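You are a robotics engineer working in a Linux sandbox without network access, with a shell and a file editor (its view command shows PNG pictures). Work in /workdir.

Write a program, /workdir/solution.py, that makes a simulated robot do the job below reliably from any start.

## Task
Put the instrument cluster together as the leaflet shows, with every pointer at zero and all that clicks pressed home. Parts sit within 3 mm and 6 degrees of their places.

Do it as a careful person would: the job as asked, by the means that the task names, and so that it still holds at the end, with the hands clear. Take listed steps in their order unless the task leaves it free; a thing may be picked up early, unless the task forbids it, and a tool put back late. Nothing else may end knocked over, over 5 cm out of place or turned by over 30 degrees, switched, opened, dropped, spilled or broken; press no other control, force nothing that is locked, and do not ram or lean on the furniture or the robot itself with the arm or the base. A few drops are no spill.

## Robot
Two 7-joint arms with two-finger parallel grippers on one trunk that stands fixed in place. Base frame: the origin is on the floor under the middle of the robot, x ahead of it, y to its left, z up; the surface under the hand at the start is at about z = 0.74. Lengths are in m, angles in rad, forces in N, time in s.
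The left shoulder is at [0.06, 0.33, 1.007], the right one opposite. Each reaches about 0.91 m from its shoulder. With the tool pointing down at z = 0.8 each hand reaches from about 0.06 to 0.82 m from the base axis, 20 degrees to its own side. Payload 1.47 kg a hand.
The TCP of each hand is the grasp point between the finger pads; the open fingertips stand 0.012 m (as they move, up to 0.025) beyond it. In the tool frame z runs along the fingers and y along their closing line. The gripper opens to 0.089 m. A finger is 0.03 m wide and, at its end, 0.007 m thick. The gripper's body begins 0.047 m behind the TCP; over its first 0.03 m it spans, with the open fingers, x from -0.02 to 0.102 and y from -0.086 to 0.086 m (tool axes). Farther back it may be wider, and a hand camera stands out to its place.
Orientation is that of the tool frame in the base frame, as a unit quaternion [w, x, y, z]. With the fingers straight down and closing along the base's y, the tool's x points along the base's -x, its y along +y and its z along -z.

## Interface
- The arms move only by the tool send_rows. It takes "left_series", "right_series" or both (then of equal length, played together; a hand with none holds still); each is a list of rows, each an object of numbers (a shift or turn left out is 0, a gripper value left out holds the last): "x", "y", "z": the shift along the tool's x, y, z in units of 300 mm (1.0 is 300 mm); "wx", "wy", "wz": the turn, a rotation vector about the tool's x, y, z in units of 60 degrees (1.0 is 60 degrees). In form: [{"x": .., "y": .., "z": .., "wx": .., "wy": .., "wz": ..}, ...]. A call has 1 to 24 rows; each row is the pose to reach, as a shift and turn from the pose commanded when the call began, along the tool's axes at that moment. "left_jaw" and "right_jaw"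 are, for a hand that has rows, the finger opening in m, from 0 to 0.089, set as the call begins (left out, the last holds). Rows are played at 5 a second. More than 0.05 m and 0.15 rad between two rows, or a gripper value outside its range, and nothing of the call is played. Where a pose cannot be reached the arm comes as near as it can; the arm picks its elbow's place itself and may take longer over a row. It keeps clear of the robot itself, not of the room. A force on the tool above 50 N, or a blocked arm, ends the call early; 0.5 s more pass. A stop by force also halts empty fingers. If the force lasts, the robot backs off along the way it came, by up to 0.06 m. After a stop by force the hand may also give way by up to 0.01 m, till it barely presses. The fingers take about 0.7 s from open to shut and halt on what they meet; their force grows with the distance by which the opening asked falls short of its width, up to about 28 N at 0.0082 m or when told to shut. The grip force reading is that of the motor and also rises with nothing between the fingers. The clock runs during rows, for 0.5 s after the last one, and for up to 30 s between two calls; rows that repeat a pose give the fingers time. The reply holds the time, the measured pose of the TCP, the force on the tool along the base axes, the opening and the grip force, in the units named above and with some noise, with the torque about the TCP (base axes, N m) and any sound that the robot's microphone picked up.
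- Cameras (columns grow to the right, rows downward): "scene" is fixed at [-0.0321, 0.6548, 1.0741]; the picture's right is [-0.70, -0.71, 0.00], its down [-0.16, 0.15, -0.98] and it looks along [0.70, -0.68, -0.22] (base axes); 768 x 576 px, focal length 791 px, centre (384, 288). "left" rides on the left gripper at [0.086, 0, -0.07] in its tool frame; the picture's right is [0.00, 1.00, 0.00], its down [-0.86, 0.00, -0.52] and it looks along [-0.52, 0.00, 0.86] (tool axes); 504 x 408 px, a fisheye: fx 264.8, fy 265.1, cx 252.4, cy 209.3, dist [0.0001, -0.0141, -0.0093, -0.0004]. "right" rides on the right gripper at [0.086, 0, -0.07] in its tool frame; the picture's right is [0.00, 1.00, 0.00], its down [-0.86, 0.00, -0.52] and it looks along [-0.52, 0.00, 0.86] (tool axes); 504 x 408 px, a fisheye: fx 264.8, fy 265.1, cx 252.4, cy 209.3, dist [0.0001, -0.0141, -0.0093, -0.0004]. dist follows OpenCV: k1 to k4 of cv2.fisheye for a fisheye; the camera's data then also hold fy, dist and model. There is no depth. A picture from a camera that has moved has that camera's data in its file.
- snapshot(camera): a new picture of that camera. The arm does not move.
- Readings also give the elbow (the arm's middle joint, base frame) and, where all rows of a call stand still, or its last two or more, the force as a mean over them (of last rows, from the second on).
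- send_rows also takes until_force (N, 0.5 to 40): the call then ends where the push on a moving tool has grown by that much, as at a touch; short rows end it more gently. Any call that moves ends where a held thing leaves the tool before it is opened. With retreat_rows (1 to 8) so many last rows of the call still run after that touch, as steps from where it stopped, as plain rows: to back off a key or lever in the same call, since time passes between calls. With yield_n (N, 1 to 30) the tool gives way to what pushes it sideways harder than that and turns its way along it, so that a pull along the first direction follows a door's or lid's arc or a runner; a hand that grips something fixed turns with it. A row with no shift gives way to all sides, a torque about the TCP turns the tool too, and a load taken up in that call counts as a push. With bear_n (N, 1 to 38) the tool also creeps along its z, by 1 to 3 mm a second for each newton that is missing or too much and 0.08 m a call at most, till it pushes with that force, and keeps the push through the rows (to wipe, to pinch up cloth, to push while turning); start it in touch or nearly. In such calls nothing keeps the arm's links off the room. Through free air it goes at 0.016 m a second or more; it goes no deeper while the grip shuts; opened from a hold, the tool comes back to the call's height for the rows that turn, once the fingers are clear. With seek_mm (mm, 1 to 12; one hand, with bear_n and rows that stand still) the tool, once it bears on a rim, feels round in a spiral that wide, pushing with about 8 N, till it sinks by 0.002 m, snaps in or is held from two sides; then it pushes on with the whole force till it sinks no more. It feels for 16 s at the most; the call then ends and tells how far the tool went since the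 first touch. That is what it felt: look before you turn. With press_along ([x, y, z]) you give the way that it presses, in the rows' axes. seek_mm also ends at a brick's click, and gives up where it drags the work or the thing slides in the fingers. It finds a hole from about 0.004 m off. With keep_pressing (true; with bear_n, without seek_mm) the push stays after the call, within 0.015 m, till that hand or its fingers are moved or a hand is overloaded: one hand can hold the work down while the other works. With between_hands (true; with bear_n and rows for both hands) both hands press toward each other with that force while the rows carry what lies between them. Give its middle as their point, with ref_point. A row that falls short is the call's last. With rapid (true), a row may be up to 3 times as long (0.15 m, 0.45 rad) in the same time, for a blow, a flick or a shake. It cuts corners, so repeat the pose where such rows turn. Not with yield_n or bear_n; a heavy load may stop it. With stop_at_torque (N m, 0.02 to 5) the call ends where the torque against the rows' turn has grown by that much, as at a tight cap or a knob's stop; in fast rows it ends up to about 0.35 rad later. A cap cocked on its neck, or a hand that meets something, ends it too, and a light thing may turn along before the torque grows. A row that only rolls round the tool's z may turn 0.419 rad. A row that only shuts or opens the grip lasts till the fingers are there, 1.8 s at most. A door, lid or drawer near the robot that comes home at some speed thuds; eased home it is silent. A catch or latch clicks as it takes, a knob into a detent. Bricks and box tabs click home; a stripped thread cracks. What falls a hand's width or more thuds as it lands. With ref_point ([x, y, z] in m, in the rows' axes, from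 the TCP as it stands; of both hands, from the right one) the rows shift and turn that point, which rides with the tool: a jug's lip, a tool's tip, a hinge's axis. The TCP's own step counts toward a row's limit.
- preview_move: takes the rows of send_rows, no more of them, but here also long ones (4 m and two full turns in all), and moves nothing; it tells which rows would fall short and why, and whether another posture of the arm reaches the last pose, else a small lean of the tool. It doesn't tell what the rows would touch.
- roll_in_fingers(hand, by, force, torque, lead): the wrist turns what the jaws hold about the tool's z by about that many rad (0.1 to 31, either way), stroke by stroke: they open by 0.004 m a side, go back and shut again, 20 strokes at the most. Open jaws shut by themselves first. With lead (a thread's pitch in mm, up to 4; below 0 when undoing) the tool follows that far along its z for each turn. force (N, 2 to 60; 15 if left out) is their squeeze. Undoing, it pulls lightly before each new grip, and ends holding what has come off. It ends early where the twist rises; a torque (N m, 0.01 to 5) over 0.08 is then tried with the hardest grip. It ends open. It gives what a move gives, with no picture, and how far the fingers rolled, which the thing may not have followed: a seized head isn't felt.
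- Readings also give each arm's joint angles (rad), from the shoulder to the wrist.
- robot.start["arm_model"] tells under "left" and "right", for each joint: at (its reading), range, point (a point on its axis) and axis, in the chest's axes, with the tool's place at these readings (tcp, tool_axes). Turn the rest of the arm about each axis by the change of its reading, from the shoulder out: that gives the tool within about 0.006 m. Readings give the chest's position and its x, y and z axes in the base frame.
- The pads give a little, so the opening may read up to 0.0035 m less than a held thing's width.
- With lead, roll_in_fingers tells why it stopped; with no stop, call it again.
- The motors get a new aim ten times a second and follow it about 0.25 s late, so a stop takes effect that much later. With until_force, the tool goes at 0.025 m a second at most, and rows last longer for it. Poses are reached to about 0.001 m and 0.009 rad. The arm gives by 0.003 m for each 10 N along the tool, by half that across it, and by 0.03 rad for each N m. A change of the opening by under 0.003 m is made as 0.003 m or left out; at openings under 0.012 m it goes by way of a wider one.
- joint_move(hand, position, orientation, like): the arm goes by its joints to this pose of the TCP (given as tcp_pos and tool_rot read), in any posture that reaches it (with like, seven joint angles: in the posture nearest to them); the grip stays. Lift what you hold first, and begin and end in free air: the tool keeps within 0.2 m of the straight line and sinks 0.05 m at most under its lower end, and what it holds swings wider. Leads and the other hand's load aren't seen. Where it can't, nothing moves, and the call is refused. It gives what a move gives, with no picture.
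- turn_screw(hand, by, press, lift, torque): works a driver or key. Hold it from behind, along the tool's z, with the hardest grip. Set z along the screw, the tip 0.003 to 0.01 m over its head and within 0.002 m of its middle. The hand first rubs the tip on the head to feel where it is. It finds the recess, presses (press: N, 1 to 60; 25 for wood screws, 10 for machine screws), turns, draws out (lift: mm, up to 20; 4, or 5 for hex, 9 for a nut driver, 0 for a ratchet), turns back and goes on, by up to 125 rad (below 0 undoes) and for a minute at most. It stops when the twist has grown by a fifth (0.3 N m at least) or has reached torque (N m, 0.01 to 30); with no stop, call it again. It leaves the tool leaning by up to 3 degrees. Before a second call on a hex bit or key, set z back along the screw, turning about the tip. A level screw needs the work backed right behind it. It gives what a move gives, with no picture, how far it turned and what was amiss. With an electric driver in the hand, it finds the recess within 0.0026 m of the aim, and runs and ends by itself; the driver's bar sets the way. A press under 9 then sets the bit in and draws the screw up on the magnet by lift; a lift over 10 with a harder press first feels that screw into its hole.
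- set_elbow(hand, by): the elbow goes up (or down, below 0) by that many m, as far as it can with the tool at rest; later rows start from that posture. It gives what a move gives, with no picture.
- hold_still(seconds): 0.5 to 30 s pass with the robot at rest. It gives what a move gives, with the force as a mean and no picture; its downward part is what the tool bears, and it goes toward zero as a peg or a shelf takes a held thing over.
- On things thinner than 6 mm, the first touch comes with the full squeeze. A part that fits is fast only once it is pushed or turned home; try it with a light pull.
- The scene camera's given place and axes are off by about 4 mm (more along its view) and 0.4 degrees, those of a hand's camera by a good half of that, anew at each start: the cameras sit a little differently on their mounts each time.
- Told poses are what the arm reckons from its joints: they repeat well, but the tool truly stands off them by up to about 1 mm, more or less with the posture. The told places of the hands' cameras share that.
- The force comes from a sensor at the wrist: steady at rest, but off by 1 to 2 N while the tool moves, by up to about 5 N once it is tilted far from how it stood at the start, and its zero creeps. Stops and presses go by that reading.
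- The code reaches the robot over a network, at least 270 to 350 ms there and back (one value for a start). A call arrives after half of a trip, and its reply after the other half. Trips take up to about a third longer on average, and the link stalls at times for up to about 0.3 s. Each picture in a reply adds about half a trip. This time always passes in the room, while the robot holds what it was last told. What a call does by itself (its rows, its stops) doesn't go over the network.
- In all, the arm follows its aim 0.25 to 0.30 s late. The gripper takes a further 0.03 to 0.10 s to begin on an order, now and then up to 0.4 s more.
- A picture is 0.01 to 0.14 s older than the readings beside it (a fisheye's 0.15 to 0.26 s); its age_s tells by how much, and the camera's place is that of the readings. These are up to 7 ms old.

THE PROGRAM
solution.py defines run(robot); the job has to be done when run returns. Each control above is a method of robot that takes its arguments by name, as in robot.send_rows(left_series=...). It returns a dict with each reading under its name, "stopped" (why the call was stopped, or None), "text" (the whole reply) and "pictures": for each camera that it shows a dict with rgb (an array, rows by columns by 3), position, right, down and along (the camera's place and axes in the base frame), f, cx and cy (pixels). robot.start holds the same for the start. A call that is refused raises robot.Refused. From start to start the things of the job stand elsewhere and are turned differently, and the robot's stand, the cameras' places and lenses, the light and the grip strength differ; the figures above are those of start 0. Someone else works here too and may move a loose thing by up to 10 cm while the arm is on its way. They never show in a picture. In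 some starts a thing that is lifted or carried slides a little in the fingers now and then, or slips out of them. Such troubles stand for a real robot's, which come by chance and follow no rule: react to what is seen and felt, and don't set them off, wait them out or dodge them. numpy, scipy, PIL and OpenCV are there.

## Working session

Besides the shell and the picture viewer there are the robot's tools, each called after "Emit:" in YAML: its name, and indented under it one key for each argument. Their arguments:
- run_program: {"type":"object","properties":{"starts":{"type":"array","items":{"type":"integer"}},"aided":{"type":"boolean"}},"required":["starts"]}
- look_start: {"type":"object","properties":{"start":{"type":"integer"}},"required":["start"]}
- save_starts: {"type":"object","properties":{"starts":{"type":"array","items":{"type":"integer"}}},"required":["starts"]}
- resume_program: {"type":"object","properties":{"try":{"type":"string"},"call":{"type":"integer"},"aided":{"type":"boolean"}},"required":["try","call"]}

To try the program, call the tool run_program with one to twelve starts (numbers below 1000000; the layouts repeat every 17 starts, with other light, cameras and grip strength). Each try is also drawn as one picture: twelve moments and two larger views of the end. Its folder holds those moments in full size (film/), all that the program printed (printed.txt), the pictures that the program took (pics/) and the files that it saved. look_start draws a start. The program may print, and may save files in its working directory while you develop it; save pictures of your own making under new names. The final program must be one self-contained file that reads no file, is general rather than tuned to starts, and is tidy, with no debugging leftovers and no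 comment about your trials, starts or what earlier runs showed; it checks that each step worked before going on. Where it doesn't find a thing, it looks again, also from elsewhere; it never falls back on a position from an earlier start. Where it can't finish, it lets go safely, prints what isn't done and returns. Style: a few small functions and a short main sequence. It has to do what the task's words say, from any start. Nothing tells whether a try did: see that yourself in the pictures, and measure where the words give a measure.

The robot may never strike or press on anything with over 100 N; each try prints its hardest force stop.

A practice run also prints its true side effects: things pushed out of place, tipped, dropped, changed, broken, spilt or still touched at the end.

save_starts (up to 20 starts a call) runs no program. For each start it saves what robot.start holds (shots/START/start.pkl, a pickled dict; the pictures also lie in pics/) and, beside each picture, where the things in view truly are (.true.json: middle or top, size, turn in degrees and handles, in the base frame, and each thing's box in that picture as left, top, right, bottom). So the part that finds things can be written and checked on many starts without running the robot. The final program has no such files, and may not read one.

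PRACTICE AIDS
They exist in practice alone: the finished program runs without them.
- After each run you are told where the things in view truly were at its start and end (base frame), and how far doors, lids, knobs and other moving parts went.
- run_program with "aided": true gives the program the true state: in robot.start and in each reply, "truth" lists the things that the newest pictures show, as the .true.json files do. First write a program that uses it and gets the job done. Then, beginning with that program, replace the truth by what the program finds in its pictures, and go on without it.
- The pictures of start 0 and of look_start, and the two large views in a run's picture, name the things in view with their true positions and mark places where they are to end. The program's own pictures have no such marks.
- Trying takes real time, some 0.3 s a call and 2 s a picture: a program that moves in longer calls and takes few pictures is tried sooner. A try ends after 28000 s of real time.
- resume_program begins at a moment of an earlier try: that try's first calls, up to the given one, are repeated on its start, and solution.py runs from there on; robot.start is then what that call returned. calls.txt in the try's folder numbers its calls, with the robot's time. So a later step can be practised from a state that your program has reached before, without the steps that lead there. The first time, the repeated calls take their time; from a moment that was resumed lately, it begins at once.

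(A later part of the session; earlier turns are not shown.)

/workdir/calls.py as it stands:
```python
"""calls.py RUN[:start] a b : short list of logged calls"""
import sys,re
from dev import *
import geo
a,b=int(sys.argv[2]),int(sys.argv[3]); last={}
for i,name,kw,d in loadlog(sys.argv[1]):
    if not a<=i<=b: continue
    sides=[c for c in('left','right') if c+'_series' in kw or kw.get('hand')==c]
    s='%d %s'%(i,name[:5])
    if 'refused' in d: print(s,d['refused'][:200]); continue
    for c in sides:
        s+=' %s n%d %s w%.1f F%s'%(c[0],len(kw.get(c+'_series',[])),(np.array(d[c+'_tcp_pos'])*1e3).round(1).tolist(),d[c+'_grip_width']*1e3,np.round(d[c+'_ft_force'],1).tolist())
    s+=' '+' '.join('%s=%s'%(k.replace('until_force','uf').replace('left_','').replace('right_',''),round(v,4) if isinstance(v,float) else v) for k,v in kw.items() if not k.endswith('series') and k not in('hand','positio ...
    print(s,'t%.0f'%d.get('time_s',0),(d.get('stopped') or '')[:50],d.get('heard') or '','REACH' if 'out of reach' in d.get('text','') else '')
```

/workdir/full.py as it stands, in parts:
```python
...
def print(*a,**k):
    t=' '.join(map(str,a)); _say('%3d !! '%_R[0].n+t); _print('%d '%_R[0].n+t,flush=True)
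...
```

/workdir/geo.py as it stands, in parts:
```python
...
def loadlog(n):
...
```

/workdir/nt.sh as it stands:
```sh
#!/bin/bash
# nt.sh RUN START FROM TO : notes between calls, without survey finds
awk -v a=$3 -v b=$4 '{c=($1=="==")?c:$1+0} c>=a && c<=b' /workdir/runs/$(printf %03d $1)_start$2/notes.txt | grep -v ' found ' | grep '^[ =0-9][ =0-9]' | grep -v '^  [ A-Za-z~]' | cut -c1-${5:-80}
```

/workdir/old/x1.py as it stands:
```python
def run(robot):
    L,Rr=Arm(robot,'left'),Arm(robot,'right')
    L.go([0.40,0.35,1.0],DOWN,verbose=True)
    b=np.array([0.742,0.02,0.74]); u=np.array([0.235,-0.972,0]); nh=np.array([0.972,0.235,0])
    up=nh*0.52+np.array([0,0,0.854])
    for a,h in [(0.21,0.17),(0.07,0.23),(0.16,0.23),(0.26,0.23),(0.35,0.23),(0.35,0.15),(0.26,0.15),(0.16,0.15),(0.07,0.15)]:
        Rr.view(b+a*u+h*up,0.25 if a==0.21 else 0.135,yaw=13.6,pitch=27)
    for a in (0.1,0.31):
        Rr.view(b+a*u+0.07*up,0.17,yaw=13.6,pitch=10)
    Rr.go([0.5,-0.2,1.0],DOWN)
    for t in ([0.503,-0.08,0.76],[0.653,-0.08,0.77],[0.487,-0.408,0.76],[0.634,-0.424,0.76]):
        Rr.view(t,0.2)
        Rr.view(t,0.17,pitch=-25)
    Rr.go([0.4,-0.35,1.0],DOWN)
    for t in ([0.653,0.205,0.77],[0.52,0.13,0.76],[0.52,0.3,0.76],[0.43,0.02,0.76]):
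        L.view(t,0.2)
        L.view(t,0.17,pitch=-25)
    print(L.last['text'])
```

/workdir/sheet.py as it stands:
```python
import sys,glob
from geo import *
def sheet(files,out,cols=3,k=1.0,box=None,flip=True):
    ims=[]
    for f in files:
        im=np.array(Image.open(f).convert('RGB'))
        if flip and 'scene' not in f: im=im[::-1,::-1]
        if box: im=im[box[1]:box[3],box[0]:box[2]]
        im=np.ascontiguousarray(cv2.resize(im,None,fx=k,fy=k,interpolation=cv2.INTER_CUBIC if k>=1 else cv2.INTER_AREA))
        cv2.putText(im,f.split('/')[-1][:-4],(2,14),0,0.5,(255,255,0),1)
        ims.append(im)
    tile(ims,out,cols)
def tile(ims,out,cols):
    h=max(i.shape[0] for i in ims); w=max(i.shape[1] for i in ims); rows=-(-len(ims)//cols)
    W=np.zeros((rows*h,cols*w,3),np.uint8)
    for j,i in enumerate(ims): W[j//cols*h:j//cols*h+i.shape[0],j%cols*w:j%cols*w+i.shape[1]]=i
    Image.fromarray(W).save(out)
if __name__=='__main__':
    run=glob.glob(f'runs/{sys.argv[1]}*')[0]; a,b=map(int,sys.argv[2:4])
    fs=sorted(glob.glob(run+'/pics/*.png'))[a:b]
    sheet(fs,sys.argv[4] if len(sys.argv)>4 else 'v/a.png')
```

```bash
cd /workdir && cat src/55_lens* src/60_steps*; cat x1.py; cat mk.sh; cat full.py
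```

```text
# ---------------------------------------------------------------- the lens

CORNERS = (shift(-134, -58), shift(134, 58))
DIAGONAL = unit(np.array([134.0, 58, 0]))


class Cradle:
    """The lens is wider than the fingers open: each hand cradles one of two opposite corners between its fingers."""

    def __init__(self, bench, places):
        self.hands, tips = bench.hands, tip_length(24)
        left = [turn(z=45) @ shift(12, 0, -depth) @ turn(y=-lean) @ DOWN @ turn(z=180) @ shift(-15, 0, 0.9 - tips)
                for lean, depth in ((20, 5), (26, 4.5), (31, 3))]
        right = [turn(z=225) @ shift(12) @ turn(y=lean) @ DOWN @ shift(15, 0, 8 - tips) for lean in (0, 9, 18)]
        self.holds = []
        for hand, corner, holds in zip(self.hands, CORNERS, (left, right)):
            easy = [hold for hold in holds if min(hand.arm.spare(T @ corner @ hold) for T in places) > 0.02]
            self.holds.append(easy[0] if easy else holds[-1])

    def around(self, lens, x, y):
        """The tool poses that stand this far (mm) outside the corners of a lens."""
        return [lens @ corner @ shift(sign * x, sign * y) @ hold
                for corner, sign, hold in zip(CORNERS, (-1, 1), self.holds)]

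    def move(self, stations, step, **options):
        """Moves both hands together through pairs of poses; tells whether they got there."""
        path = [[hand.aim for hand in self.hands]]
        for goals in stations:
            starts = path[-1]
            count = int(max(apart(start, goal)[0] for start, goal in zip(starts, goals)) / step) + 1
            path += [[blend(start, goal, (k + 1) / count) for start, goal in zip(starts, goals)] for k in range(count)]
        path = path[1:] + path[-1:]
        for first in range(0, len(path), 24):
            paths = list(zip(*path[first:first + 24]))
            reply = self.hands[0].robot.send_rows(**{hand.side + '_series': hand.rows(rows)
                                                     for hand, rows in zip(self.hands, paths)}, **options)
            if not all([hand.arrive(reply, rows[-1]) for hand, rows in zip(self.hands, paths)]):
                return False
        return True

    def held(self):
        """The pose of the lens between the hands, and how far they stand outside its corners (mm)."""
        return between(*(hand.pose @ inv(hold) for hand, hold in zip(self.hands, self.holds)))

    def squeeze(self):
        return (self.hands[1].force - self.hands[0].force) @ self.held()[0][:3, :3] @ DIAGONAL / 2

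    def feel_height(self, lens):
        """Stretched out so far, the left hand feels for the kit board beside the lens to make sure of its height."""
        left, beside = self.hands[0], self.around(lens @ shift(25, -32), 0, 0)[0]
        clearance = apply(beside, gripper_shape(24).hull)[:, 2].min() - (lens[2, 3] - 20 * MM)
        error = touch(left, pose((0, 0, -clearance)) @ beside, 24) * -beside[2, 2]
        left.move(left.aim @ shift(z=-45))
        if abs(error) < 6:
            self.holds[0] = shift(z=error) @ self.holds[0]

    def take(self, lens):
        """Lays the fingers against the long sides first, which turns the lens a little, and then against its ends."""
        turned = lens @ turn(z=-1.8)
        if not self.move([self.around(lens, 7, 7)], 5, until_force=4):
            raise Trouble('the fingers met something at the lens')
        self.move([self.around(turned, 5, 0)], 1.5, until_force=4)
        self.move([self.around(turned, -5, 0)], 0.7, until_force=2)
        for _ in range(6):
            self.carry(self.held()[0], 1)
            if self.squeeze() > 2.8:
                return
        raise Trouble('the lens is not between the hands')

    def carry(self, goal, step, **options):
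        """Carries the lens in short stretches, and keeps the squeeze at about 5 N."""
        for stretches in range(int(apart(self.held()[0], goal)[0] / 60) + 1, 0, -1):
            (lens, gap), squeeze = self.held(), self.squeeze()
            note('carry', '%.1f' % gap, squeeze, lens)
            if abs(gap) > 3.5:
                raise Trouble('the lens is not between the hands')
            gap += np.clip((squeeze - 5) / 3, -1, 1)
            self.move([self.around(blend(lens, goal, 1 / stretches), *gap * DIAGONAL[:2])], step, **options)

    def shake(self, lens, radius):
        """Pushes the lens, which lies loose on the hood, round in a circle so that it drops over the hood's edge."""
        circle = [lens @ shift(radius * np.cos(a), radius * np.sin(a)) for a in np.radians(range(0, 541, 45))]
        self.move([self.around(lens, 7, 7)], 4, until_force=6)
        self.move([self.around(T, 1.5, 1.5) for T in (lens, *circle, lens)], 1.7, until_force=8)

    def leave(self):
        lens = self.held()[0]
        self.move([self.around(lens, 8, 8), self.around(lens, 8, 8), self.around(shift(z=55) @ lens, 8, 8)], 6)

    def come(self, lens):
        for hand, goal in zip(self.hands[::-1], self.around(shift(z=30) @ lens, 7, 7)[::-1]):
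            hand.go(goal, jaw=24)


def between(a, b):
    """The pose of a lens with its cradled corners at two poses, and how far these lie outside them (mm)."""
    way = (b - a)[:3, 3]
    yaw = np.degrees(np.arctan2(way[1], way[0]) - np.arctan2(DIAGONAL[1], DIAGONAL[0]))
    return pose((a + b)[:3, 3] / 2) @ turn(z=yaw), np.linalg.norm(way) / 2 / MM - np.hypot(134, 58)


def lens_place(bench):
    """Where the lens belongs, each hand measuring the hood for its own corner."""
    hood, corners = bench.fitted(HOOD)[0], []
    for hand, corner in zip(bench.hands, CORNERS):
        views = bench.overlook(hand, hood.pose @ shift(-50 * hand.arm.sense))
        corners.append(remeasure(bench, views, hood) @ shift(z=2) @ corner)
    return between(*corners)[0]


def lay_lens(bench):
    lens, home = find(bench, LENS), lens_place(bench)
    bench.inspect(bench.overlook(bench.right, lens.pose @ shift(40)), lens)
    cradle = Cradle(bench, [lens.pose, home])
    cradle.feel_height(lens.pose)
    cradle.come(lens.pose)
    cradle.take(lens.pose)
    start = cradle.held()[0]
    for goal, step in ((shift(z=15) @ start, 3), (pose((0, 0, (home - start)[2, 3] + 25 * MM)) @ start, 8),
                       (home @ shift(z=25), 12), (home @ shift(z=18), 3), (home @ shift(z=14), 2)):
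        cradle.carry(goal, step)
    if cradle.squeeze() < 1.5:
        raise Trouble('the lens slipped')
    cradle.carry(home @ shift(z=-1), 1.5, until_force=2)
    note('lens', 'down', 0, inv(home) @ cradle.held()[0])
    if (cradle.held()[0] - home)[2, 3] > 4.5 * MM:
        cradle.shake(home @ shift(z=8), 4)
    cradle.leave()
    lens.pose = home
    bench.fix(lens)


def click_lens(bench):
    """Presses the lens home once it is felt to have dropped onto its catches."""
    lens, right = bench.fitted(LENS)[0].pose, bench.right
    for radius in (4.5, 6, 7):
        height = touch(bench.use(right), lens @ tips_on((0, 0, 0), 270))
        if height < -3:
            raise Trouble('the lens is not on the hood')
        if height < 4.3:
            break
        right.move(right.aim @ shift(z=-40))
        cradle = Cradle(bench, [lens])
        cradle.come(lens @ shift(z=8))
        cradle.shake(lens @ shift(z=8), radius)
        cradle.leave()
    else:
        raise Trouble('the lens does not drop over the hood')
    snaps = right.snaps + 2
    for x in (-100, 100, None):
        if press_home(right, snaps):
            return
        if x is not None:
            touch(right, lens @ tips_on((x * MM, 0, 0), 270))
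    raise Trouble('the lens did not click twice')


# ---------------------------------------------------------------- the steps

def sight_kit(bench, hand, places):
    """Looks from these places till the housing and the circuit board are seen; returns them and the picture."""
    for x, y, z in places:
        bench.use(hand).go(hand.lookout(x, y, z), jaw=89)
        view = hand.look()
        hand.white = view.white()
        if hand.white is not None:
            calibrate(hand, [view], [])
            parts = [part for shape in (HOUSING, CIRCUIT) for part in bench.search([view], shape)[:1]]
            if len(parts) == 2:
                line_up(view, *parts)
                return parts, view
    raise Trouble('the housing and the circuit board are not to be seen')


def line_up(view, housing, circuit):
    """The fingers may hide the housing's ends; unless the picture is against it, they are in line with the board's."""
    (T, quality), (_, before) = (match([view], HOUSING, housing.pose @ shift(x), FLAT)
                                 for x in ((inv(housing.pose) @ circuit.pose)[0, 3] / MM, 0))
    if quality > before - 0.08:
        housing.pose = T


def get_ready(bench):
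    """Finds the housing and the circuit board, and with them how each camera sits on its hand."""
    bench.fixed = []
    (housing, _), _ = sight_kit(bench, bench.left, [(x, y, 1.04) for x in (0.62, 0.52, 0.72) for y in (0, 0.15, -0.1)])
    x, y, _ = housing.middle
    for hand in bench.hands:
        (housing, circuit), view = sight_kit(bench, hand, [(x + 0.1, y + j, 0.99) for j in (0, 0.04, -0.04)])
        hand.go(hand_at((x + 0.057, y + 0.02 * hand.arm.sense, 0.9), 70 * hand.arm.sense))
        share = calibrate(hand, [view, hand.look()], [housing, circuit])
        note('calibrated', hand.side, share, inv(CAMERA) @ hand.mount)
        if share < 0.6:
            raise Trouble('the cameras could not be checked')
        hand.level = housing.pose[2, 3] - 30 * MM
    housing.pose = housing.pose @ turn(z=180 * (housing.pose[0, 1] < 0))
    bench.fixed, bench.level = [housing, Part(BOARD, housing.pose)], bench.right.level
    bench.survey(thorough=False)


def lay_in(bench, shape, plans_for, height, rim):
    """Lays a big part on its place, height mm over the housing's rim, and again if it does not lie right."""
    part, housing = find(bench, shape), bench.fitted(HOUSING)[0]
    home = housing.pose @ shift(z=height)
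    if not part.overlaps(housing, 0.2):
        plan = bench.best(part, plans_for(bench, part), home) or plans_for(bench, part)[0]
        home = remeasure(bench, bench.look_around(plan.hand, home @ plan.grip), housing) @ shift(z=height)
    for _ in range(3):
        hand, _ = pick(bench, part, plans_for, home)
        hand.move(hand.raised(hand.aim))
        for over in (48, rim + 8):
            hand.measure_load(hand.look(), SLIDE)
            hand.go(home @ shift(z=over) @ hand.grip)
        hand.measure_load(hand.look(), SLIDE)
        feel_in(hand, home, rim)
        hand.release(60, 8)
        if lies_right(bench.overlook(hand, home), part, home, housing):
            part.pose = level(part.pose)
            return bench.fix(part)
    raise Trouble(f'the {shape.name} does not lie right')


def lies_right(views, part, home, housing):
    shape = AS_FITTED.get(part.shape, part.shape)
    part.pose, share = max((locate(views, shape, home @ flip, (2, 2, 2, 1, 1, 1), WIDE, [housing])
                            for flip in shape.flips), key=lambda fit: fit[1])
    note('lies', shape.name, share, inv(home) @ part.pose)
    return share > 0.35 and np.less(apart(home, part.pose), (3.5, 3)).all() and tilt(part.pose) < 1.5


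def circuit_grips(bench, part):
    return [plan for x, y in SPINDLES[:2]
            for plan in grips(bench.hands[::-1], 29, shift(x, y, 5), 3.8, (90, 270), (0, -8, 8, -14, 14), play=12)]


def fit_circuit(bench):
    lay_in(bench, CIRCUIT, circuit_grips, -20.5, 22.1)


def plug_in(bench, shape, plans_for, place, yaws, top):
    """Puts a lamp or the display into the circuit board and clicks it home."""
    circuit = bench.fitted(CIRCUIT)[0]
    hand, _ = take_upright(bench, shape, plans_for, circuit.pose @ shift(*place))
    part = hand.load
    part.pose = circuit.pose @ shift(*place, 2)
    plan = bench.best(part, [Plan(hand, turn(z=yaw) @ hand.grip, 0, hand.width, 0) for yaw in yaws])
    if plan is None:
        raise Trouble(f'there is no way in for the {shape.name}')
    hand.grip, snaps = plan.grip, hand.snaps
    spread = (0.5, 0.1, 0.5, FIXED, FIXED, 3 if shape is DISPLAY else FIXED)
    home = bring(bench, hand, circuit, shift(*place), 42, 4.5, spread, np.copysign(5, -place[1] * hand.grip[1, 1]))
    hand.press(19)
    note('pressed', shape.name, hand.snaps - snaps, inv(home) @ part.pose)
    hand.release(25)
    part.pose = home
    if hand.snaps == snaps:
        click_home(bench, hand, part, top, 7.5)
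    bench.fix(part)


def fit_display(bench):
    plug_in(bench, DISPLAY, display_grips, SLOT, [0], 15)


def fit_lamp(bench):
    plug_in(bench, LAMP, lamp_grips, SOCKETS[len(bench.fitted(LAMP))], range(0, 360, 10), 9)


def fit_dial(bench):
    lay_in(bench, DIAL, dial_grips, -1.3, 33)


def pointer_grips(bench, part):
    """The left hand sets the pointers; one that it cannot take as it stands is laid elsewhere."""
    if not part.upright:
        return righting_grips(bench, part)
    width, hub = 2 * part.shape.solids[0].r / MM, shift(z=-4)
    return (grips([bench.left], width, hub, 3, (0, 180), (0, -8, 8))
            + grips(bench.hands, width, hub, 3, (0, 20, 160, 180, 200, 340), (0, -15, 15), (0, -10, 10), ROUGH))


def needle_angle(hand, part, home):
    """Measures a pointer on its spindle: by how many degrees its needle is turned from zero (endless if unseen)."""
    view, angles = hand.look(), np.arange(-40, 40.1, 0.5)
    hub = locate([view], part.shape, home, (1, 1, 0.5, FIXED, FIXED, 8))[0][:3, 3]
    needle = grid(part.shape.solids[1].high[0] / MM * np.linspace(0.7, 0.95, 8), np.zeros(1))[0] - (0, 0, 5 * MM)
    fan = np.array([apply(inv(view.camera) @ pose(hub, home[:3, :3]) @ turn(z=angle), needle) for angle in angles])
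    red = sample(view.tint[..., 0], view.project(fan)).mean(1)
    red -= np.median(red)
    if red.max() < 0.1:
        return np.inf
    angle = np.average(angles, weights=(red - red.max() / 2).clip(0))
    part.pose = pose(hub, home[:3, :3]) @ turn(z=angle)
    note('needle', part.shape.name, red.max(), inv(home) @ part.pose)
    return angle


def set_to_zero(part, plan, home, snaps):
    """Lets go of a pointer that stands loose on its spindle, and turns it till its needle is seen at zero."""
    hand = plan.hand
    for attempt in range(6):
        hand.release(22)
        angle = needle_angle(hand, part, home @ shift(z=1))
        if abs(angle) < 2 + 0.4 * attempt or hand.snaps > snaps:
            return
        if angle == np.inf:
            raise Trouble('the pointer is not on its spindle')
        hand.lower(part.pose @ plan.grip, 8, force=4)
        if hand.take(part, plan.grip, plan.width):
            hand.move(part.pose @ turn(z=-angle) @ inv(part.pose) @ hand.aim)
    raise Trouble('the pointer does not stay at zero')


def fit_pointer(bench):
    count, dial = len(bench.fitted(LONG) + bench.fitted(SHORT)), bench.fitted(DIAL)[0]
    spindle = shift(*SPINDLES[count], 11.3) @ turn(z=ZERO)
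    hand, plan = take_upright(bench, LONG if count < 2 else SHORT, pointer_grips, dial.pose @ spindle)
    part, snaps = hand.load, hand.snaps
    home = bring(bench, hand, dial, spindle, 35.5, 5.5, (1.5, 0.3, 0.5, FIXED, FIXED, 1.5))
    set_to_zero(part, plan, home, snaps)
    if hand.snaps == snaps:
        hand = click_home(bench, hand, part, -1, 0)
    hand.move(hand.aim, jaw=30)
    bench.fix(part)
    if abs(needle_angle(hand, part, pose(part.pose[:3, 3], home[:3, :3]))) > 6:
        print('Not done: a pointer is fast, but is not seen at zero.')


def hood_grips(bench, part):
    """The hood is the same both ways round; it is taken by the wall that is to be in front."""
    part.pose = part.pose @ turn(z=180 * (part.pose[0, 1] < 0))
    return [plan for x in (0, -25, 25) for plan in
            grips(bench.hands[::-1], 7, shift(x, -51.5, -6), 6, (0, 180), (0, -10, 10), cost=abs(x) / 5, play=14)]


def fit_hood(bench):
    lay_in(bench, HOOD, hood_grips, 18.2, 6)


def button_grips(bench, part):
    if not part.upright:
        return righting_grips(bench, part)
    return grips(bench.hands, 11, shift(z=-5), 3, range(0, 360, 20), (0, -12, -24), (0, -8, 8))


def fit_button(bench):
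    hand, _ = take_upright(bench, BUTTON, button_grips)
    part, dial = hand.load, bench.fitted(DIAL)[0]
    part.pose = dial.pose @ shift(*STEM, 36.8)
    plan = bench.best(part, [Plan(hand, turn(z=yaw) @ hand.grip, 0, 20, abs(yaw) / 90) for yaw in range(-180, 180, 20)])
    if plan is None:
        raise Trouble('the stem is out of reach')
    hand.grip, snaps = plan.grip, hand.snaps
    home = bring(bench, hand, dial, shift(*STEM, 36.8), 35, 7, (1.5, 0.3, 0.5, FIXED, FIXED, FIXED))
    if hand.snaps == snaps:
        hand.press(15)
    hand.release(25)
    part.pose = home
    if hand.snaps == snaps:
        click_home(bench, hand, part, 0, 0)
    bench.fix(part)


def rise(bench, hand):
    hand.move(hand.raised(hand.aim))


def unload(bench, hand):
    if hand.load:
        part = hand.load
        set_down(bench, bench.use(hand))
        bench.laid.append(part)


def let_go(bench):
    """Lays down what the hands hold, and parks them; what else is loose has to be looked for anew."""
    bench.laid = []
    for action, hand in product((rise, unload, unload, Bench.use), bench.hands):
        try:
            action(bench, hand)
        except Exception as trouble:
            print(f'{hand.side} hand: {trouble}')
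    bench.loose = []


def carry_out(bench, name, step):
    """Tries a step a few times, letting go safely whenever it goes wrong; tells whether it worked."""
    for _ in range(ATTEMPTS):
        try:
            step(bench)
            return True
        except Exception as trouble:
            note(__import__('traceback').format_exc()[-700:] * (not isinstance(trouble, Trouble)), 'ERR', 0, DOWN)
            print(f'{name}: {trouble}')
            let_go(bench)
    return False


ATTEMPTS = 6
STEPS = [('camera check', get_ready), ('circuit board', fit_circuit), ('display', fit_display),
         *[('lamp', fit_lamp)] * 4, ('dial plate', fit_dial), *[('pointer', fit_pointer)] * 4,
         ('hood', fit_hood), ('lens', lay_lens), ('catches of the lens', click_lens), ('button', fit_button)]


def run(robot):
    bench = Bench(robot)
    for number, (name, step) in enumerate(STEPS):
        if not carry_out(bench, name, step):
            print('Not done:', ', '.join(name for name, _ in STEPS[number:]))
            return
    let_go(bench)
    print('All parts are fitted.')
def _trial(shape,plans_for):
    def f(bench):
        def first(b,p): return [q._replace(tip=70) for q in grips([b.left],2*p.shape.solids[0].r/MM if shape is not BUTTON else 11,shift(z=-4),3,[180] if shape is not BUTTON else range(0,360,30),offsets=[-12],cost=ROUGH)]
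        part=find(bench,shape)
        if part.upright:
            hand,plan=pick(bench,part,first); set_down(bench,hand,None,70)
            bench.inspect(bench.look_around(hand,hand_at(part.middle+(0,0,.025),180)),part); note('lying',shape.name,0,part.pose)
            for yaw in (90,180,270):
                hand.go(hand_at(part.middle+(0,0,.045),yaw)@shift(-35),jaw=89); hand.look()
        bench.loose=[part]+[p for p in bench.loose if p is not part]
        hand,plan=take_upright(bench,shape,plans_for); hand.move(hand.raised(hand.aim)); v=hand.look(); note('HELD',shape.name,wrong_end(v,hand.load),hand.load.pose)
        set_down(bench,hand)
    return f
STEPS[1:]=[('short',_trial(SHORT,pointer_grips)),('long',_trial(LONG,pointer_grips)),('button',_trial(BUTTON,button_grips))]
TRIES=2
#!/bin/bash
# mk.sh [experiment.py]: sources + dev logger + experiment -> solution.py
cd /workdir
if [ -z "$1" ]; then cat src/*.py > solution.py; else cat src/*.py devlog.py "$@" > solution.py; fi
python3 -m py_compile solution.py

import time as _time, traceback as _tb
_run=run; _R=[None]; _N=[None]
def _say(t): _N[0].write(t+'\n'); _N[0].flush()
_print=print
def print(*a,**k):
    t=' '.join(map(str,a)); _say('%3d !! '%_R[0].n+t); _print('%d '%_R[0].n+t,flush=True)
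def note(what,name,value,T):
    _say('%3d %s %s %.2f '%(_R[0].n,what,name,value)+' '.join('%g'%x for x in (np.r_[T[:3,3]*1e3,np.degrees(rotvec(T))] if np.linalg.norm(T[:3,3])<.15 else show(T)).round(1)+0))
def _wrap(name,step):
    def f(bench):
        _say('== %s (call %d, cpu %.0f)'%(name,_R[0].n,_time.process_time()))
        step(bench)
    return f
def run(robot):
    _N[0]=open('notes.txt','w'); _R[0]=Logged(robot,REPLAY)
    STEPS[:]=[(n,_wrap(n,s)) for k,(n,s) in enumerate(STEPS) if k not in SKIP]
    if TRIES: globals()['ATTEMPTS']=TRIES
    try: _run(_R[0])
    except Exception: print(_tb.format_exc()[-900:])
    print('cpu %.0f'%_time.process_time())
REPLAY=None; SKIP=(); TRIES=None
```

```bash
cd /workdir && python3 calls.py 36:0 385 435 | cut -c1-230; ./nt.sh 036 0 380 440 | cut -c1-160
```

```text
385 send_ l n19 [468.5, 205.2, 776.9] w14.3 F[-0.4, 0.3, 0.7] uf=2 t804 stopped in row 17 (left hand): the force on the to  
386 send_ l n2 [468.5, 205.2, 776.9] w22.4 F[-0.6, 0.4, 0.2] jaw=0.0223 t805   
387 send_ l n5 [468.1, 204.7, 827.1] w22.4 F[-0.4, 0.4, 0.0]  t807   
388 send_ l n5 [534.2, 231.0, 850.0] w60.3 F[-0.6, 0.3, 0.2] jaw=0.06 t809   
389 snaps camera=left t0   
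390 send_ l n6 [466.6, 275.0, 849.9] w60.3 F[-0.4, 0.4, 0.4] jaw=0.06 t812   
391 snaps camera=left t0   
392 send_ l n6 [461.7, 196.0, 805.0] w21.3 F[-0.7, 0.3, 0.4] jaw=0.021 t816   
393 snaps camera=left t0   
394 send_ l n5 [462.0, 196.2, 793.6] w21.3 F[-0.7, 0.2, 0.4] uf=4 t818   
395 send_ l n2 [461.4, 195.1, 791.5] w21.3 F[-0.6, 0.1, 0.2] uf=4 t820   
396 send_ l n9 [462.0, 195.5, 776.9] w21.3 F[-0.7, 0.2, 0.3] uf=4 t822   
397 send_ l n2 [462.0, 195.4, 777.0] w14.3 F[-0.6, 0.3, 0.2] jaw=0.0 t824   
398 send_ l n3 [461.3, 195.5, 796.5] w14.3 F[-0.6, 0.2, 0.1]  t825   
399 send_ l n2 [461.4, 195.4, 874.9] w14.3 F[-0.5, 0.3, -0.1]  t829   
400 joint it found no way there; nothing moved
401 send_ l n24 [465.9, 202.7, 875.5] w14.3 F[-1.0, 0.4, -0.2]  t835   
402 send_ l n8 [464.7, 204.9, 875.2] w14.3 F[-1.2, 0.5, -0.4]  t838   
403 send_ l n4 [465.4, 205.3, 815.3] w14.3 F[-1.2, 0.5, -0.2]  t840   
404 send_ l n19 [465.9, 204.2, 775.8] w14.3 F[-1.1, 0.6, 0.6] uf=2 t844 stopped in row 16 (left hand): the force on the to  
405 send_ l n2 [465.9, 204.1, 775.7] w22.4 F[-1.2, 0.4, -0.2] jaw=0.0223 t845   
406 send_ l n5 [466.5, 171.8, 791.8] w22.4 F[-2.4, 19.8, 0.5]  t847   
407 send_ l n3 [465.8, 159.7, 875.8] w60.3 F[-1.1, 0.5, -0.1] jaw=0.06 t849   
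408 joint l n0 [425.8, 175.4, 875.0] w60.3 F[-0.8, 0.1, 0.0]  t851   
409 send_ l n3 [425.9, 174.1, 850.2] w60.3 F[-1.0, 0.0, 0.1]  t853   
410 snaps camera=left t0   
411 send_ l n5 [505.8, 175.5, 849.9] w60.3 F[-1.0, 0.2, 0.0] jaw=0.06 t855   
412 snaps camera=left t0   
413 send_ l n1 [505.6, 175.3, 875.0] w21.6 F[-0.9, 0.2, 0.0] jaw=0.021 t862   
414 joint l n0 [438.5, 273.0, 875.0] w21.3 F[-0.9, 0.0, -0.3]  t864   
415 send_ l n4 [439.2, 271.3, 804.5] w21.3 F[-0.9, 0.2, 0.3]  t866   
416 snaps camera=left t0   
417 send_ l n5 [438.3, 272.0, 794.6] w21.3 F[-0.8, 0.1, 0.0] uf=4 t868   
418 send_ l n3 [438.5, 271.8, 791.3] w21.3 F[-1.0, 0.2, -0.1] uf=4 t870   
419 send_ l n9 [438.6, 271.9, 777.1] w21.3 F[-1.0, 0.1, 0.1] uf=4 t872   
420 send_ l n2 [438.6, 271.9, 777.1] w13.5 F[-1.0, 0.2, 0.1] jaw=0.0 t874   
421 send_ l n3 [438.8, 271.8, 797.0] w13.5 F[-0.8, -0.1, 0.1]  t875   
422 send_ l n2 [437.5, 271.8, 875.0] w13.5 F[-1.0, 0.1, 0.0]  t879   
423 joint l n0 [464.3, 191.7, 874.7] w13.5 F[-1.3, 0.5, -0.4]  t882   
424 send_ l n4 [464.4, 190.9, 818.8] w13.5 F[-1.6, 0.4, -0.3]  t885   
425 send_ l n19 [465.1, 191.1, 778.8] w13.5 F[-1.1, 0.4, 0.3] uf=2 t889 stopped in row 16 (left hand): the force on the to  
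426 send_ l n2 [465.1, 191.1, 778.8] w21.6 F[-1.5, 0.3, -0.2] jaw=0.0215 t890   
427 send_ l n5 [465.6, 153.5, 796.0] w21.6 F[-1.8, 12.9, 0.1]  t892   
428 send_ l n3 [464.6, 145.7, 875.5] w21.6 F[-1.6, 0.4, -0.5]  t894   
429 send_ r n2 [393.3, -500.0, 945.3] w88.9 F[0.2, -0.5, 0.6]  t895   
430 joint l n0 [393.3, 500.0, 944.9] w21.6 F[-0.8, 0.4, -0.5]  t900   
431 send_ l n2 [393.5, 500.0, 944.9] w21.6 F[-0.7, 0.2, -0.3]  t901   awk: fatal: cannot open file `/workdir/runs/030_start0/notes.txt' for reading: No such file or directory
```

```bash
cd /workdir && cat dev.py t51.py t78.py; ls runs/036_start0 runs/036_start0/film
```

```text
"""offline helpers: exec the sources, rebuild views from logs"""
import glob,sys,types
import numpy as np
from PIL import Image
import geo
from geo import loadlog,withrgb,rundir
from sheet import tile
np.set_printoptions(suppress=True,precision=3,linewidth=200)
for _f in sorted(glob.glob('/workdir/src/*.py')): exec(compile(open(_f).read(),_f,'exec'))
def note(*a): pass
class FakeHand:
    def __init__(s,side): s.side=side; s.mount=CAMERA; s.width=88.9; s.white=None
def toldpose(d,c):
    w,x,y,z=d[c+'_tool_rot']; return pose(d[c+'_tcp_pos'],Rotation.from_quat([x,y,z,w]).as_matrix())
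def views_of(n,hands=None):
    hands=hands or {c:FakeHand(c) for c in('left','right')}; out=[]
    for i,name,kw,d in loadlog(n):
        for c in hands:
            if c+'_grip_width' in d: hands[c].width=d[c+'_grip_width']*1e3; hands[c].pose=toldpose(d,c)
            if c in d['pictures'] and 'file' in d['pictures'][c]:
                v=View(withrgb(d['pictures'][c]),hands[c]); v.call=i; v.side=c; v.truth=d.get('truth'); out.append(v)
    return out,hands
def at(x,y,z,yaw=-90): return pose((x,y,z))@turn(z=yaw)
def show(T): return np.r_[T[:3,3]*1e3,heading(T),np.degrees(np.arccos(np.clip(T[2,2],-1,1)))].round(2)
def overlay(v,items,k=3,crop=None,gamma=0.75):
    im=cv2.resize((255*(v.rgb/255)**gamma).astype(np.uint8),None,fx=k,fy=k,interpolation=cv2.INTER_CUBIC); px=[]
    for j,(shape,T) in enumerate(items):
        C=inv(v.camera)@T; E=shape.edges(inv(C)[:3,3]); P=apply(C,E[:,:3]); ok=v.shows(P)
        for u,o in zip(v.project(P),ok):
            cv2.circle(im,(int((u[0]+.5)*k),int((u[1]+.5)*k)),1,[(255,0,0),(255,255,0),(0,255,255),(255,0,255)][j%4] if o else (90,90,255),-1)
        px.append(v.project(P).mean(0))
    if crop:
        im=np.pad(im,((crop,crop),(crop,crop),(0,0))); c=np.clip((px[0]*k).astype(int),0,[504*k,408*k])+crop; im=im[c[1]-crop//2:c[1]+crop//2,c[0]-crop//2:c[0]+crop//2]
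    return np.ascontiguousarray(im[::-1,::-1])
import pickle
def survey(n):
    d=glob.glob('/workdir/runs/01[67]_start%d'%n)[0]; f=open(d+'/log.pkl','rb'); hands={c:FakeHand(c) for c in('left','right')}; V=[]; truth={}
    while True:
        try: i,name,kw,r=pickle.load(f)
        except EOFError: break
        for t in r.get('truth') or []: truth[(t['name'],tuple(t['centre']))]=t
        for c in hands:
            if c+'_grip_width' in r: hands[c].pose=toldpose(r,c)
            if c in r['pictures']:
                p=dict(r['pictures'][c]); p['rgb']=np.array(Image.open(d+'/lp/'+p['key']).convert('RGB')); v=View(p,hands[c]); v.call=i; v.side=c; V.append(v)
    return V,hands,list(truth.values())
def named(truth,word): return [t for t in truth if word in t['name']]
def zoomed(v,P,size=40,px=200):
    g=(np.arange(px)+.5)*size/px-size/2
    W=np.array(P)+np.stack(np.broadcast_arrays(-g[:,None],-g[None,:],0),-1)*MM
    return np.clip(sample(v.rgb,v.project(apply(inv(v.camera),W)),cv2.INTER_CUBIC),0,255).astype(np.uint8)
def best_view(V,P):
    def cost(v):
        c=apply(inv(v.camera),np.array([P])); return np.linalg.norm(c)/max(unit(c)[0,2],.1)+(0 if v.shows(c)[0] else 9)
    return min(V,key=cost)

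def off(A,B):
    D=inv(A)@B; return np.r_[D[:3,3]*1e3,np.degrees(rotvec(D))].round(2)
def truepose(t,shape):
    return pose(t['centre'])@turn(z=t['yaw'])@pose(-shape.middle)
def _ready(n):
    "survey views of a layout with calibrated, white balanced hands"
    V,hands,T=survey(n); V=[v for v in V if v.call>0]; H=truepose(named(T,'housing')[0],HOUSING)
    for c,h in hands.items():
        W=[v for v in V if v.side==c]; h.white=W[-2].white(); P=[Part(HOUSING,H),Part(CIRCUIT,H@shift(0,150,-16.4))]; h.share=calibrate(h,W[-2:],P); h.housing=P[0].pose; h.circuit=P[1].pose
    return V,hands,T,H

def ready(n):
    import os
    V,hands,T=survey(n); V=[v for v in V if v.call>0]; T=[t for t in T if 'yaw' in t]; H=truepose(named(T,'housing')[0],HOUSING); f='/workdir/v/cal%d.pkl'%n
    if not os.path.exists(f):
        _,h2,_,_=_ready(n); pickle.dump({c:h.__dict__ for c,h in h2.items()},open(f,'wb'))
    for c,d in pickle.load(open(f,'rb')).items(): hands[c].__dict__.update(d)
    return V,hands,T,H
def patchview(v,shape,T,size=None,px=240,extra=()):
    "a zoomed view with the outline of the painted shape"
    c=apply(inv(v.camera)@T,shape.middle); half=size or shape.radius/MM+6
    across=unit(np.cross((0,1,0),c)); F=pose(c,np.transpose([-across,-np.cross(unit(c),across),unit(c)])); st=np.linspace(-half,half,px); P=apply(F,grid(st,st))
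    im=np.clip(255*(np.maximum(sample(v.rgb,v.project(P),cv2.INTER_CUBIC),0)/255)**.8,0,255).astype(np.uint8)
    for k,(sh,W) in enumerate([(shape,T),*extra]):
        I=inv(W)@v.camera; d,paint=sh.cast(I[:3,3],unit(P)@I[:3,:3].T)
        e=(paint!=np.roll(paint,1,0))|(paint!=np.roll(paint,1,1)); im[e]=[(255,0,0),(255,255,0),(0,255,255)][k%3]
    return im
def label(im,t): cv2.putText(im,str(t),(2,12),0,.42,(255,255,0),1); return im

def live(n):
    "views of a full run by call, with the hands calibrated as in that run"
    V,hands=views_of(n); V={v.call:v for v in V if v.call>0}
    for l in open(rundir(n)+'/notes.txt'):
        w=l.split()
        if w[1:2]==['calibrated']:
            h=hands[w[2]]; x=list(map(float,w[4:])); h.mount=CAMERA@nudge(x); h.white=V[max(c for c in V if c<int(w[0]))].white()
    return V,hands
def sheet_of(ims,cols,name='v/a.png'):
    h,w=ims[0].shape[:2]; out=np.zeros((h*((len(ims)-1)//cols+1),w*cols,3),np.uint8)
    for k,im in enumerate(ims): out[k//cols*h:k//cols*h+h,k%cols*w:k%cols*w+w]=im
    Image.fromarray(out).save(name)
from dev import *
def pics(run,calls,crop=None):
    V,hands=live(run)
    return [label(cv2.resize(np.clip(255*(V[c].rgb/255)**.8,0,255).astype(np.uint8)[::-1,::-1],None,fx=1.3,fy=1.3,interpolation=cv2.INTER_CUBIC),'%s %d'%(run,c)) for c in calls]
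if __name__=='__main__':
    ims=[]
    for a in sys.argv[1:]:
        r,c=a.split('/'); ims+=pics(r,list(map(int,c.split(','))))
    sheet_of(ims,min(3,len(ims)))
"truth changes over a run: RUN:START [word]"
from dev import *
last={}
for i,n,kw,d in loadlog(sys.argv[1]):
    for t in d.get('truth') or []:
        if 'centre' not in t or not any(w in t['name'] for w in (sys.argv[2:] or ['lamp','pointer','button','display','dial pl','hood','lens','circuit','housing','board'])): continue
        c=np.array(t['centre'])*1e3; L=last.setdefault(t['name'],[])
        if not any(np.linalg.norm(c-o[0])<1.6 and abs(t.get('tilt',0)-o[1])<8 for o in L):
            L.append((c,t.get('tilt',0)))
            if i>50: print(i,t['name'][:16],c.round(),t.get('yaw'),t.get('tilt'))
runs/036_start0:
calls.txt
film
film.png
log.pkl
lp
notes.txt
pics
printed.txt
solution.py

runs/036_start0/film:
00_0s.png
01_37s.png
02_62s.png
03_121s.png
04_155s.png
05_218s.png
06_271s.png
07_401s.png
08_496s.png
09_686s.png
10_804s.png
11_902s.png
```

```bash
cd /workdir && cat nt.sh; python3 t78.py 36:0 | tail -30; awk '$1>=380 && $1<=440' runs/036_start0/notes.txt | cut -c1-150; python3 - <<'E'
from dev import *
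for i,n,kw,d in loadlog('36:0'):
    if i in (404,406,425,427): print(i,d['left_tcp_pos'],d['left_tool_rot'],d['left_ft_force'],d['left_ft_torque'],d['left_joint angles'],d['text'][-300:])
    if i==0:
        for t in d['truth']: print(t['name'],t.get('centre'),t.get('size'))
E
```

```text
#!/bin/bash
# nt.sh RUN START FROM TO : notes between calls, without survey finds
awk -v a=$3 -v b=$4 '{c=($1=="==")?c:$1+0} c>=a && c<=b' /workdir/runs/$(printf %03d $1)_start$2/notes.txt | grep -v ' found ' | grep '^[ =0-9][ =0-9]' | grep -v '^  [ A-Za-z~]' | cut -c1-${5:-80}
406 cluster circuit  [653. -82. 786.] -90.0 0
406 dial plate [652. 203. 763.] -90.0 0
406 blue dial lamp [532.  89. 754.] -98.0 90
406 mileage display [534. 337. 756.] 17.0 90
406 long orange poin [456. 217. 766.] 1.0 90
406 short orange poi [500. 174. 759.] -90.0 0
406 short orange poi [447. 151. 757.] -4.0 90
406 red trip button [420. -11. 754.] -32.0 0
406 wide blue kit bo [565.  56. 750.] -90.0 0
406 cluster housing [504. -84. 769.] -90.0 3
420 long orange poin [426. 254. 754.] 5.0 93
421 long orange poin [426. 254. 774.] 5.0 93
422 long orange poin [425. 254. 852.] 5.0 93
423 long orange poin [452. 207. 850.] -52.0 23
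424 long orange poin [452. 207. 794.] -53.0 23
425 long orange poin [453. 207. 754.] -53.0 23
426 long orange poin [453. 205. 753.] -55.0 0
426 long orange poin [441. 217. 753.] 3.0 90
427 cluster circuit  [655. -96. 786.] -89.0 0
427 dial plate [649. 189. 763.] -89.0 0
427 blue dial lamp [531.  73. 754.] 83.0 90
427 mileage display [528. 320. 756.] 18.0 90
427 long orange poin [450. 186. 753.] -54.0 0
427 long orange poin [438. 198. 753.] 4.0 90
427 short orange poi [498. 157. 759.] -89.0 0
427 short orange poi [445. 132. 757.] -3.0 90
427 red trip button [421. -30. 754.] -31.0 0
427 wide blue kit bo [565.  39. 750.] -89.0 0
427 cluster housing [ 506. -102.  772.] -89.0 4
428 cluster housing [505. -99. 768.] -88.0 2
381 plan None inf 474.4 195.9 748.6 -168.6 180
381 plan None inf 472.3 185.4 748.6 146.4 180
381 plan left 1.25 468.4 204.7 777.8 -123.6 180
381 plan left 52.60 461.8 194.8 777.6 -123.6 180
387 plan left 52.60 461.8 194.8 777.6 -123.6 180
391 inspect long pointer 0.89 468.8 205.9 747.7 -125.6 180
391 plan left 52.54 461.8 196.1 777.1 -125.5 180
393 still long pointer 0.79 0.6 0.1 0 0 0 -0.7
393 hole long pointer 2.33 468.4 205.4 748 -124.8 180
398 plan left 71.06 437.5 193.1 775.7 0 110
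398 plan left 70.02 444.3 209.5 775.7 -45 110
398 plan left 5.48 444.3 176.7 775.7 45 110
398 plan None inf 460.6 188.1 755.6 -86.2 90
398 plan None inf 460.6 198.1 755.6 93.8 90
398 plan left 71.09 422.5 198.1 775.7 0 110
398 plan left 70.08 429.3 214.5 775.7 -45 110
398 plan left 6.03 429.3 181.7 775.7 45 110
398 plan None inf 445.6 193.1 755.6 -86.2 90
398 plan None inf 445.6 203.1 755.6 93.8 90
398 plan left 71.34 427.5 208.1 775.7 0 110
398 plan left 69.89 434.3 224.5 775.7 -45 110
398 plan left 6.25 434.3 191.7 775.7 45 110
398 plan None inf 450.6 203.1 755.6 -86.2 90
398 plan None inf 450.6 213.1 755.6 93.8 90
398 plan left 71.89 442.5 228.1 775.7 0 110
398 plan left 69.24 449.3 244.5 775.7 -45 110
398 plan left 6.56 449.3 211.7 775.7 45 110
398 plan None inf 465.6 223.1 755.6 -86.2 90
398 plan left 4.12 465.6 204.9 775.7 90 110
398 plan left 52.45 465.6 245.1 777.6 90 180
400 rows left 0.00 461.4 195.4 874.9 -124.8 179.7
406 plan left 52.45 465.6 245.1 777.6 90 180
412 inspect long pointer 0.13 463.6 231.9 752 119.8 90
412 found long pointer 0.62 438.7 259.7 755.6 179.5 90.6
412 found long pointer 0.50 463 217.4 758.5 -161.1 0
412 again long pointer 0.80 438.4 259.6 754.4 179.6 90.5
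412 plan left 55.37 438.8 271.9 777.2 89.4 179.3
416 still long pointer 0.62 0.6 0 -0.2 0 -0.2 0
416 hole long pointer 0.13 438.1 259.4 755.2 179.4 90.6
421 plan left 70.69 443.9 179.3 778.3 0 110.6
421 plan left 70.21 439 195.2 778.3 -45 110.6
421 plan left 4.69 458.6 171.5 778.3 45 110.6
421 plan None inf 468.8 181.7 758.7 125.3 0.6
421 plan None inf 446.8 195.4 758.7 -9.7 0.6
421 plan None inf 474.4 190.8 758.7 170.3 0.6
421 plan left 70.78 428.9 184.3 778.3 0 110.6
421 plan left 70.29 424 200.2 778.3 -45 110.6
421 plan left 5.23 443.6 176.5 778.3 45 110.6
421 plan None inf 431.8 200.4 758.7 -9.7 0.6
421 plan None inf 459.4 195.8 758.7 170.3 0.6
421 plan left 71.03 433.9 194.3 778.3 0 110.6
421 plan left 70.08 429 210.2 778.3 -45 110.6
421 plan left 5.39 448.6 186.5 778.3 45 110.6
421 plan None inf 436.8 210.4 758.7 -9.7 0.6
421 plan left 4.41 464.4 191.4 778.3 90 110.6
421 plan left 1.25 464.4 206 777.6 -9.7 179.4
427  ERR 0.00 0 0 0 0 180 0
427 !! long: the long pointer could not be stood up
431 !! Not done: long, button
431 !! cpu 265
cluster circuit board [0.653, -0.08, 0.786] [0.248, 0.096, 0.052]
dial plate [0.653, 0.205, 0.763] [0.248, 0.096, 0.03]
blue dial lamp [0.532, 0.091, 0.754] [0.012, 0.012, 0.019]
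blue dial lamp [0.734, 0.271, 0.746] [0.012, 0.012, 0.019]
mileage display [0.534, 0.339, 0.756] [0.034, 0.016, 0.02]
long orange pointer [0.494, 0.129, 0.759] [0.032, 0.032, 0.01]
long orange pointer [0.494, 0.237, 0.759] [0.032, 0.032, 0.01]
short orange pointer [0.5, 0.177, 0.759] [0.017, 0.017, 0.01]
short orange pointer [0.5, 0.285, 0.759] [0.017, 0.017, 0.01]
black cluster hood [0.487, -0.408, 0.759] [0.262, 0.11, 0.023]
clear cluster lens [0.634, -0.424, 0.763] [0.268, 0.116, 0.012]
red trip button [0.42, -0.009, 0.754] [0.011, 0.011, 0.013]
cluster housing [0.503, -0.08, 0.763] [0.256, 0.104, 0.03]
wide blue kit board [0.565, 0.058, 0.75] [0.57, 0.31, 0.02]
small blue kit board [0.554, -0.415, 0.753] [0.286, 0.31, 0.026]
404 [0.4659, 0.2042, 0.7758] [-0.404, 0.579, 0.58, 0.406] [-1.1, 0.6, 0.6] [0.01, -0.04, -0.14] [0.7, 0.817, 0.035, 1.744, -0.798, 1.641, 2.735] t the tool's z of: [5.934, -0.349]
chest position: [0.0001, 0.0002, 1.007]
chest axes: [[1.0, 0.0, 0.0], [0.0, 1.0, 0.0], [0.0, 0.0, 1.0]]
stopped in row 16 (left hand): the force on the tool changed by as much as was asked; the commanded pose now lies on the row's line, as far along as the tool got
406 [0.4665, 0.1718, 0.7918] [-0.412, 0.573, 0.578, 0.41] [-2.4, 19.8, 0.5] [0.18, -0.02, -0.39] [0.75, 0.857, 0.037, 1.623, -0.763, 1.74, 2.702] ger_force: 0.2
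right_joint angles: [-0.518, -0.51, -0.026, 2.684, 0.262, 0.681, -0.723]
right_elbow: [-0.025, -0.2829, 1.288]
left joints allow a turn about the tool's z of: [5.934, -1.396]
chest position: [0.0001, 0.0006, 1.007]
chest axes: [[1.0, 0.0, 0.0], [0.0, 1.0, -0.0004], [0.0, 0.0004, 1.0]]
425 [0.4651, 0.1911, 0.7788] [-0.402, 0.583, 0.58, 0.403] [-1.1, 0.4, 0.3] [0.02, -0.06, -0.19] [0.848, 0.824, -0.122, 1.724, -0.698, 1.595, 2.665] t the tool's z of: [5.934, -1.396]
chest position: [0.0001, 0.0002, 1.007]
chest axes: [[1.0, 0.0, 0.0], [0.0, 1.0, 0.0], [0.0, 0.0, 1.0]]
stopped in row 16 (left hand): the force on the tool changed by as much as was asked; the commanded pose now lies on the row's line, as far along as the tool got
427 [0.4656, 0.1535, 0.796] [-0.408, 0.578, 0.579, 0.404] [-1.8, 12.9, 0.1] [0.1, 0.01, -0.22] [0.89, 0.869, -0.113, 1.587, -0.66, 1.707, 2.628] nger_force: 0.1
right_joint angles: [-0.517, -0.51, -0.026, 2.684, 0.26, 0.681, -0.723]
right_elbow: [-0.025, -0.2829, 1.288]
left joints allow a turn about the tool's z of: [5.934, -1.396]
chest position: [0.0001, 0.0004, 1.007]
chest axes: [[1.0, 0.0, 0.0], [0.0, 1.0, -0.0003], [0.0, 0.0003, 1.0]]
```

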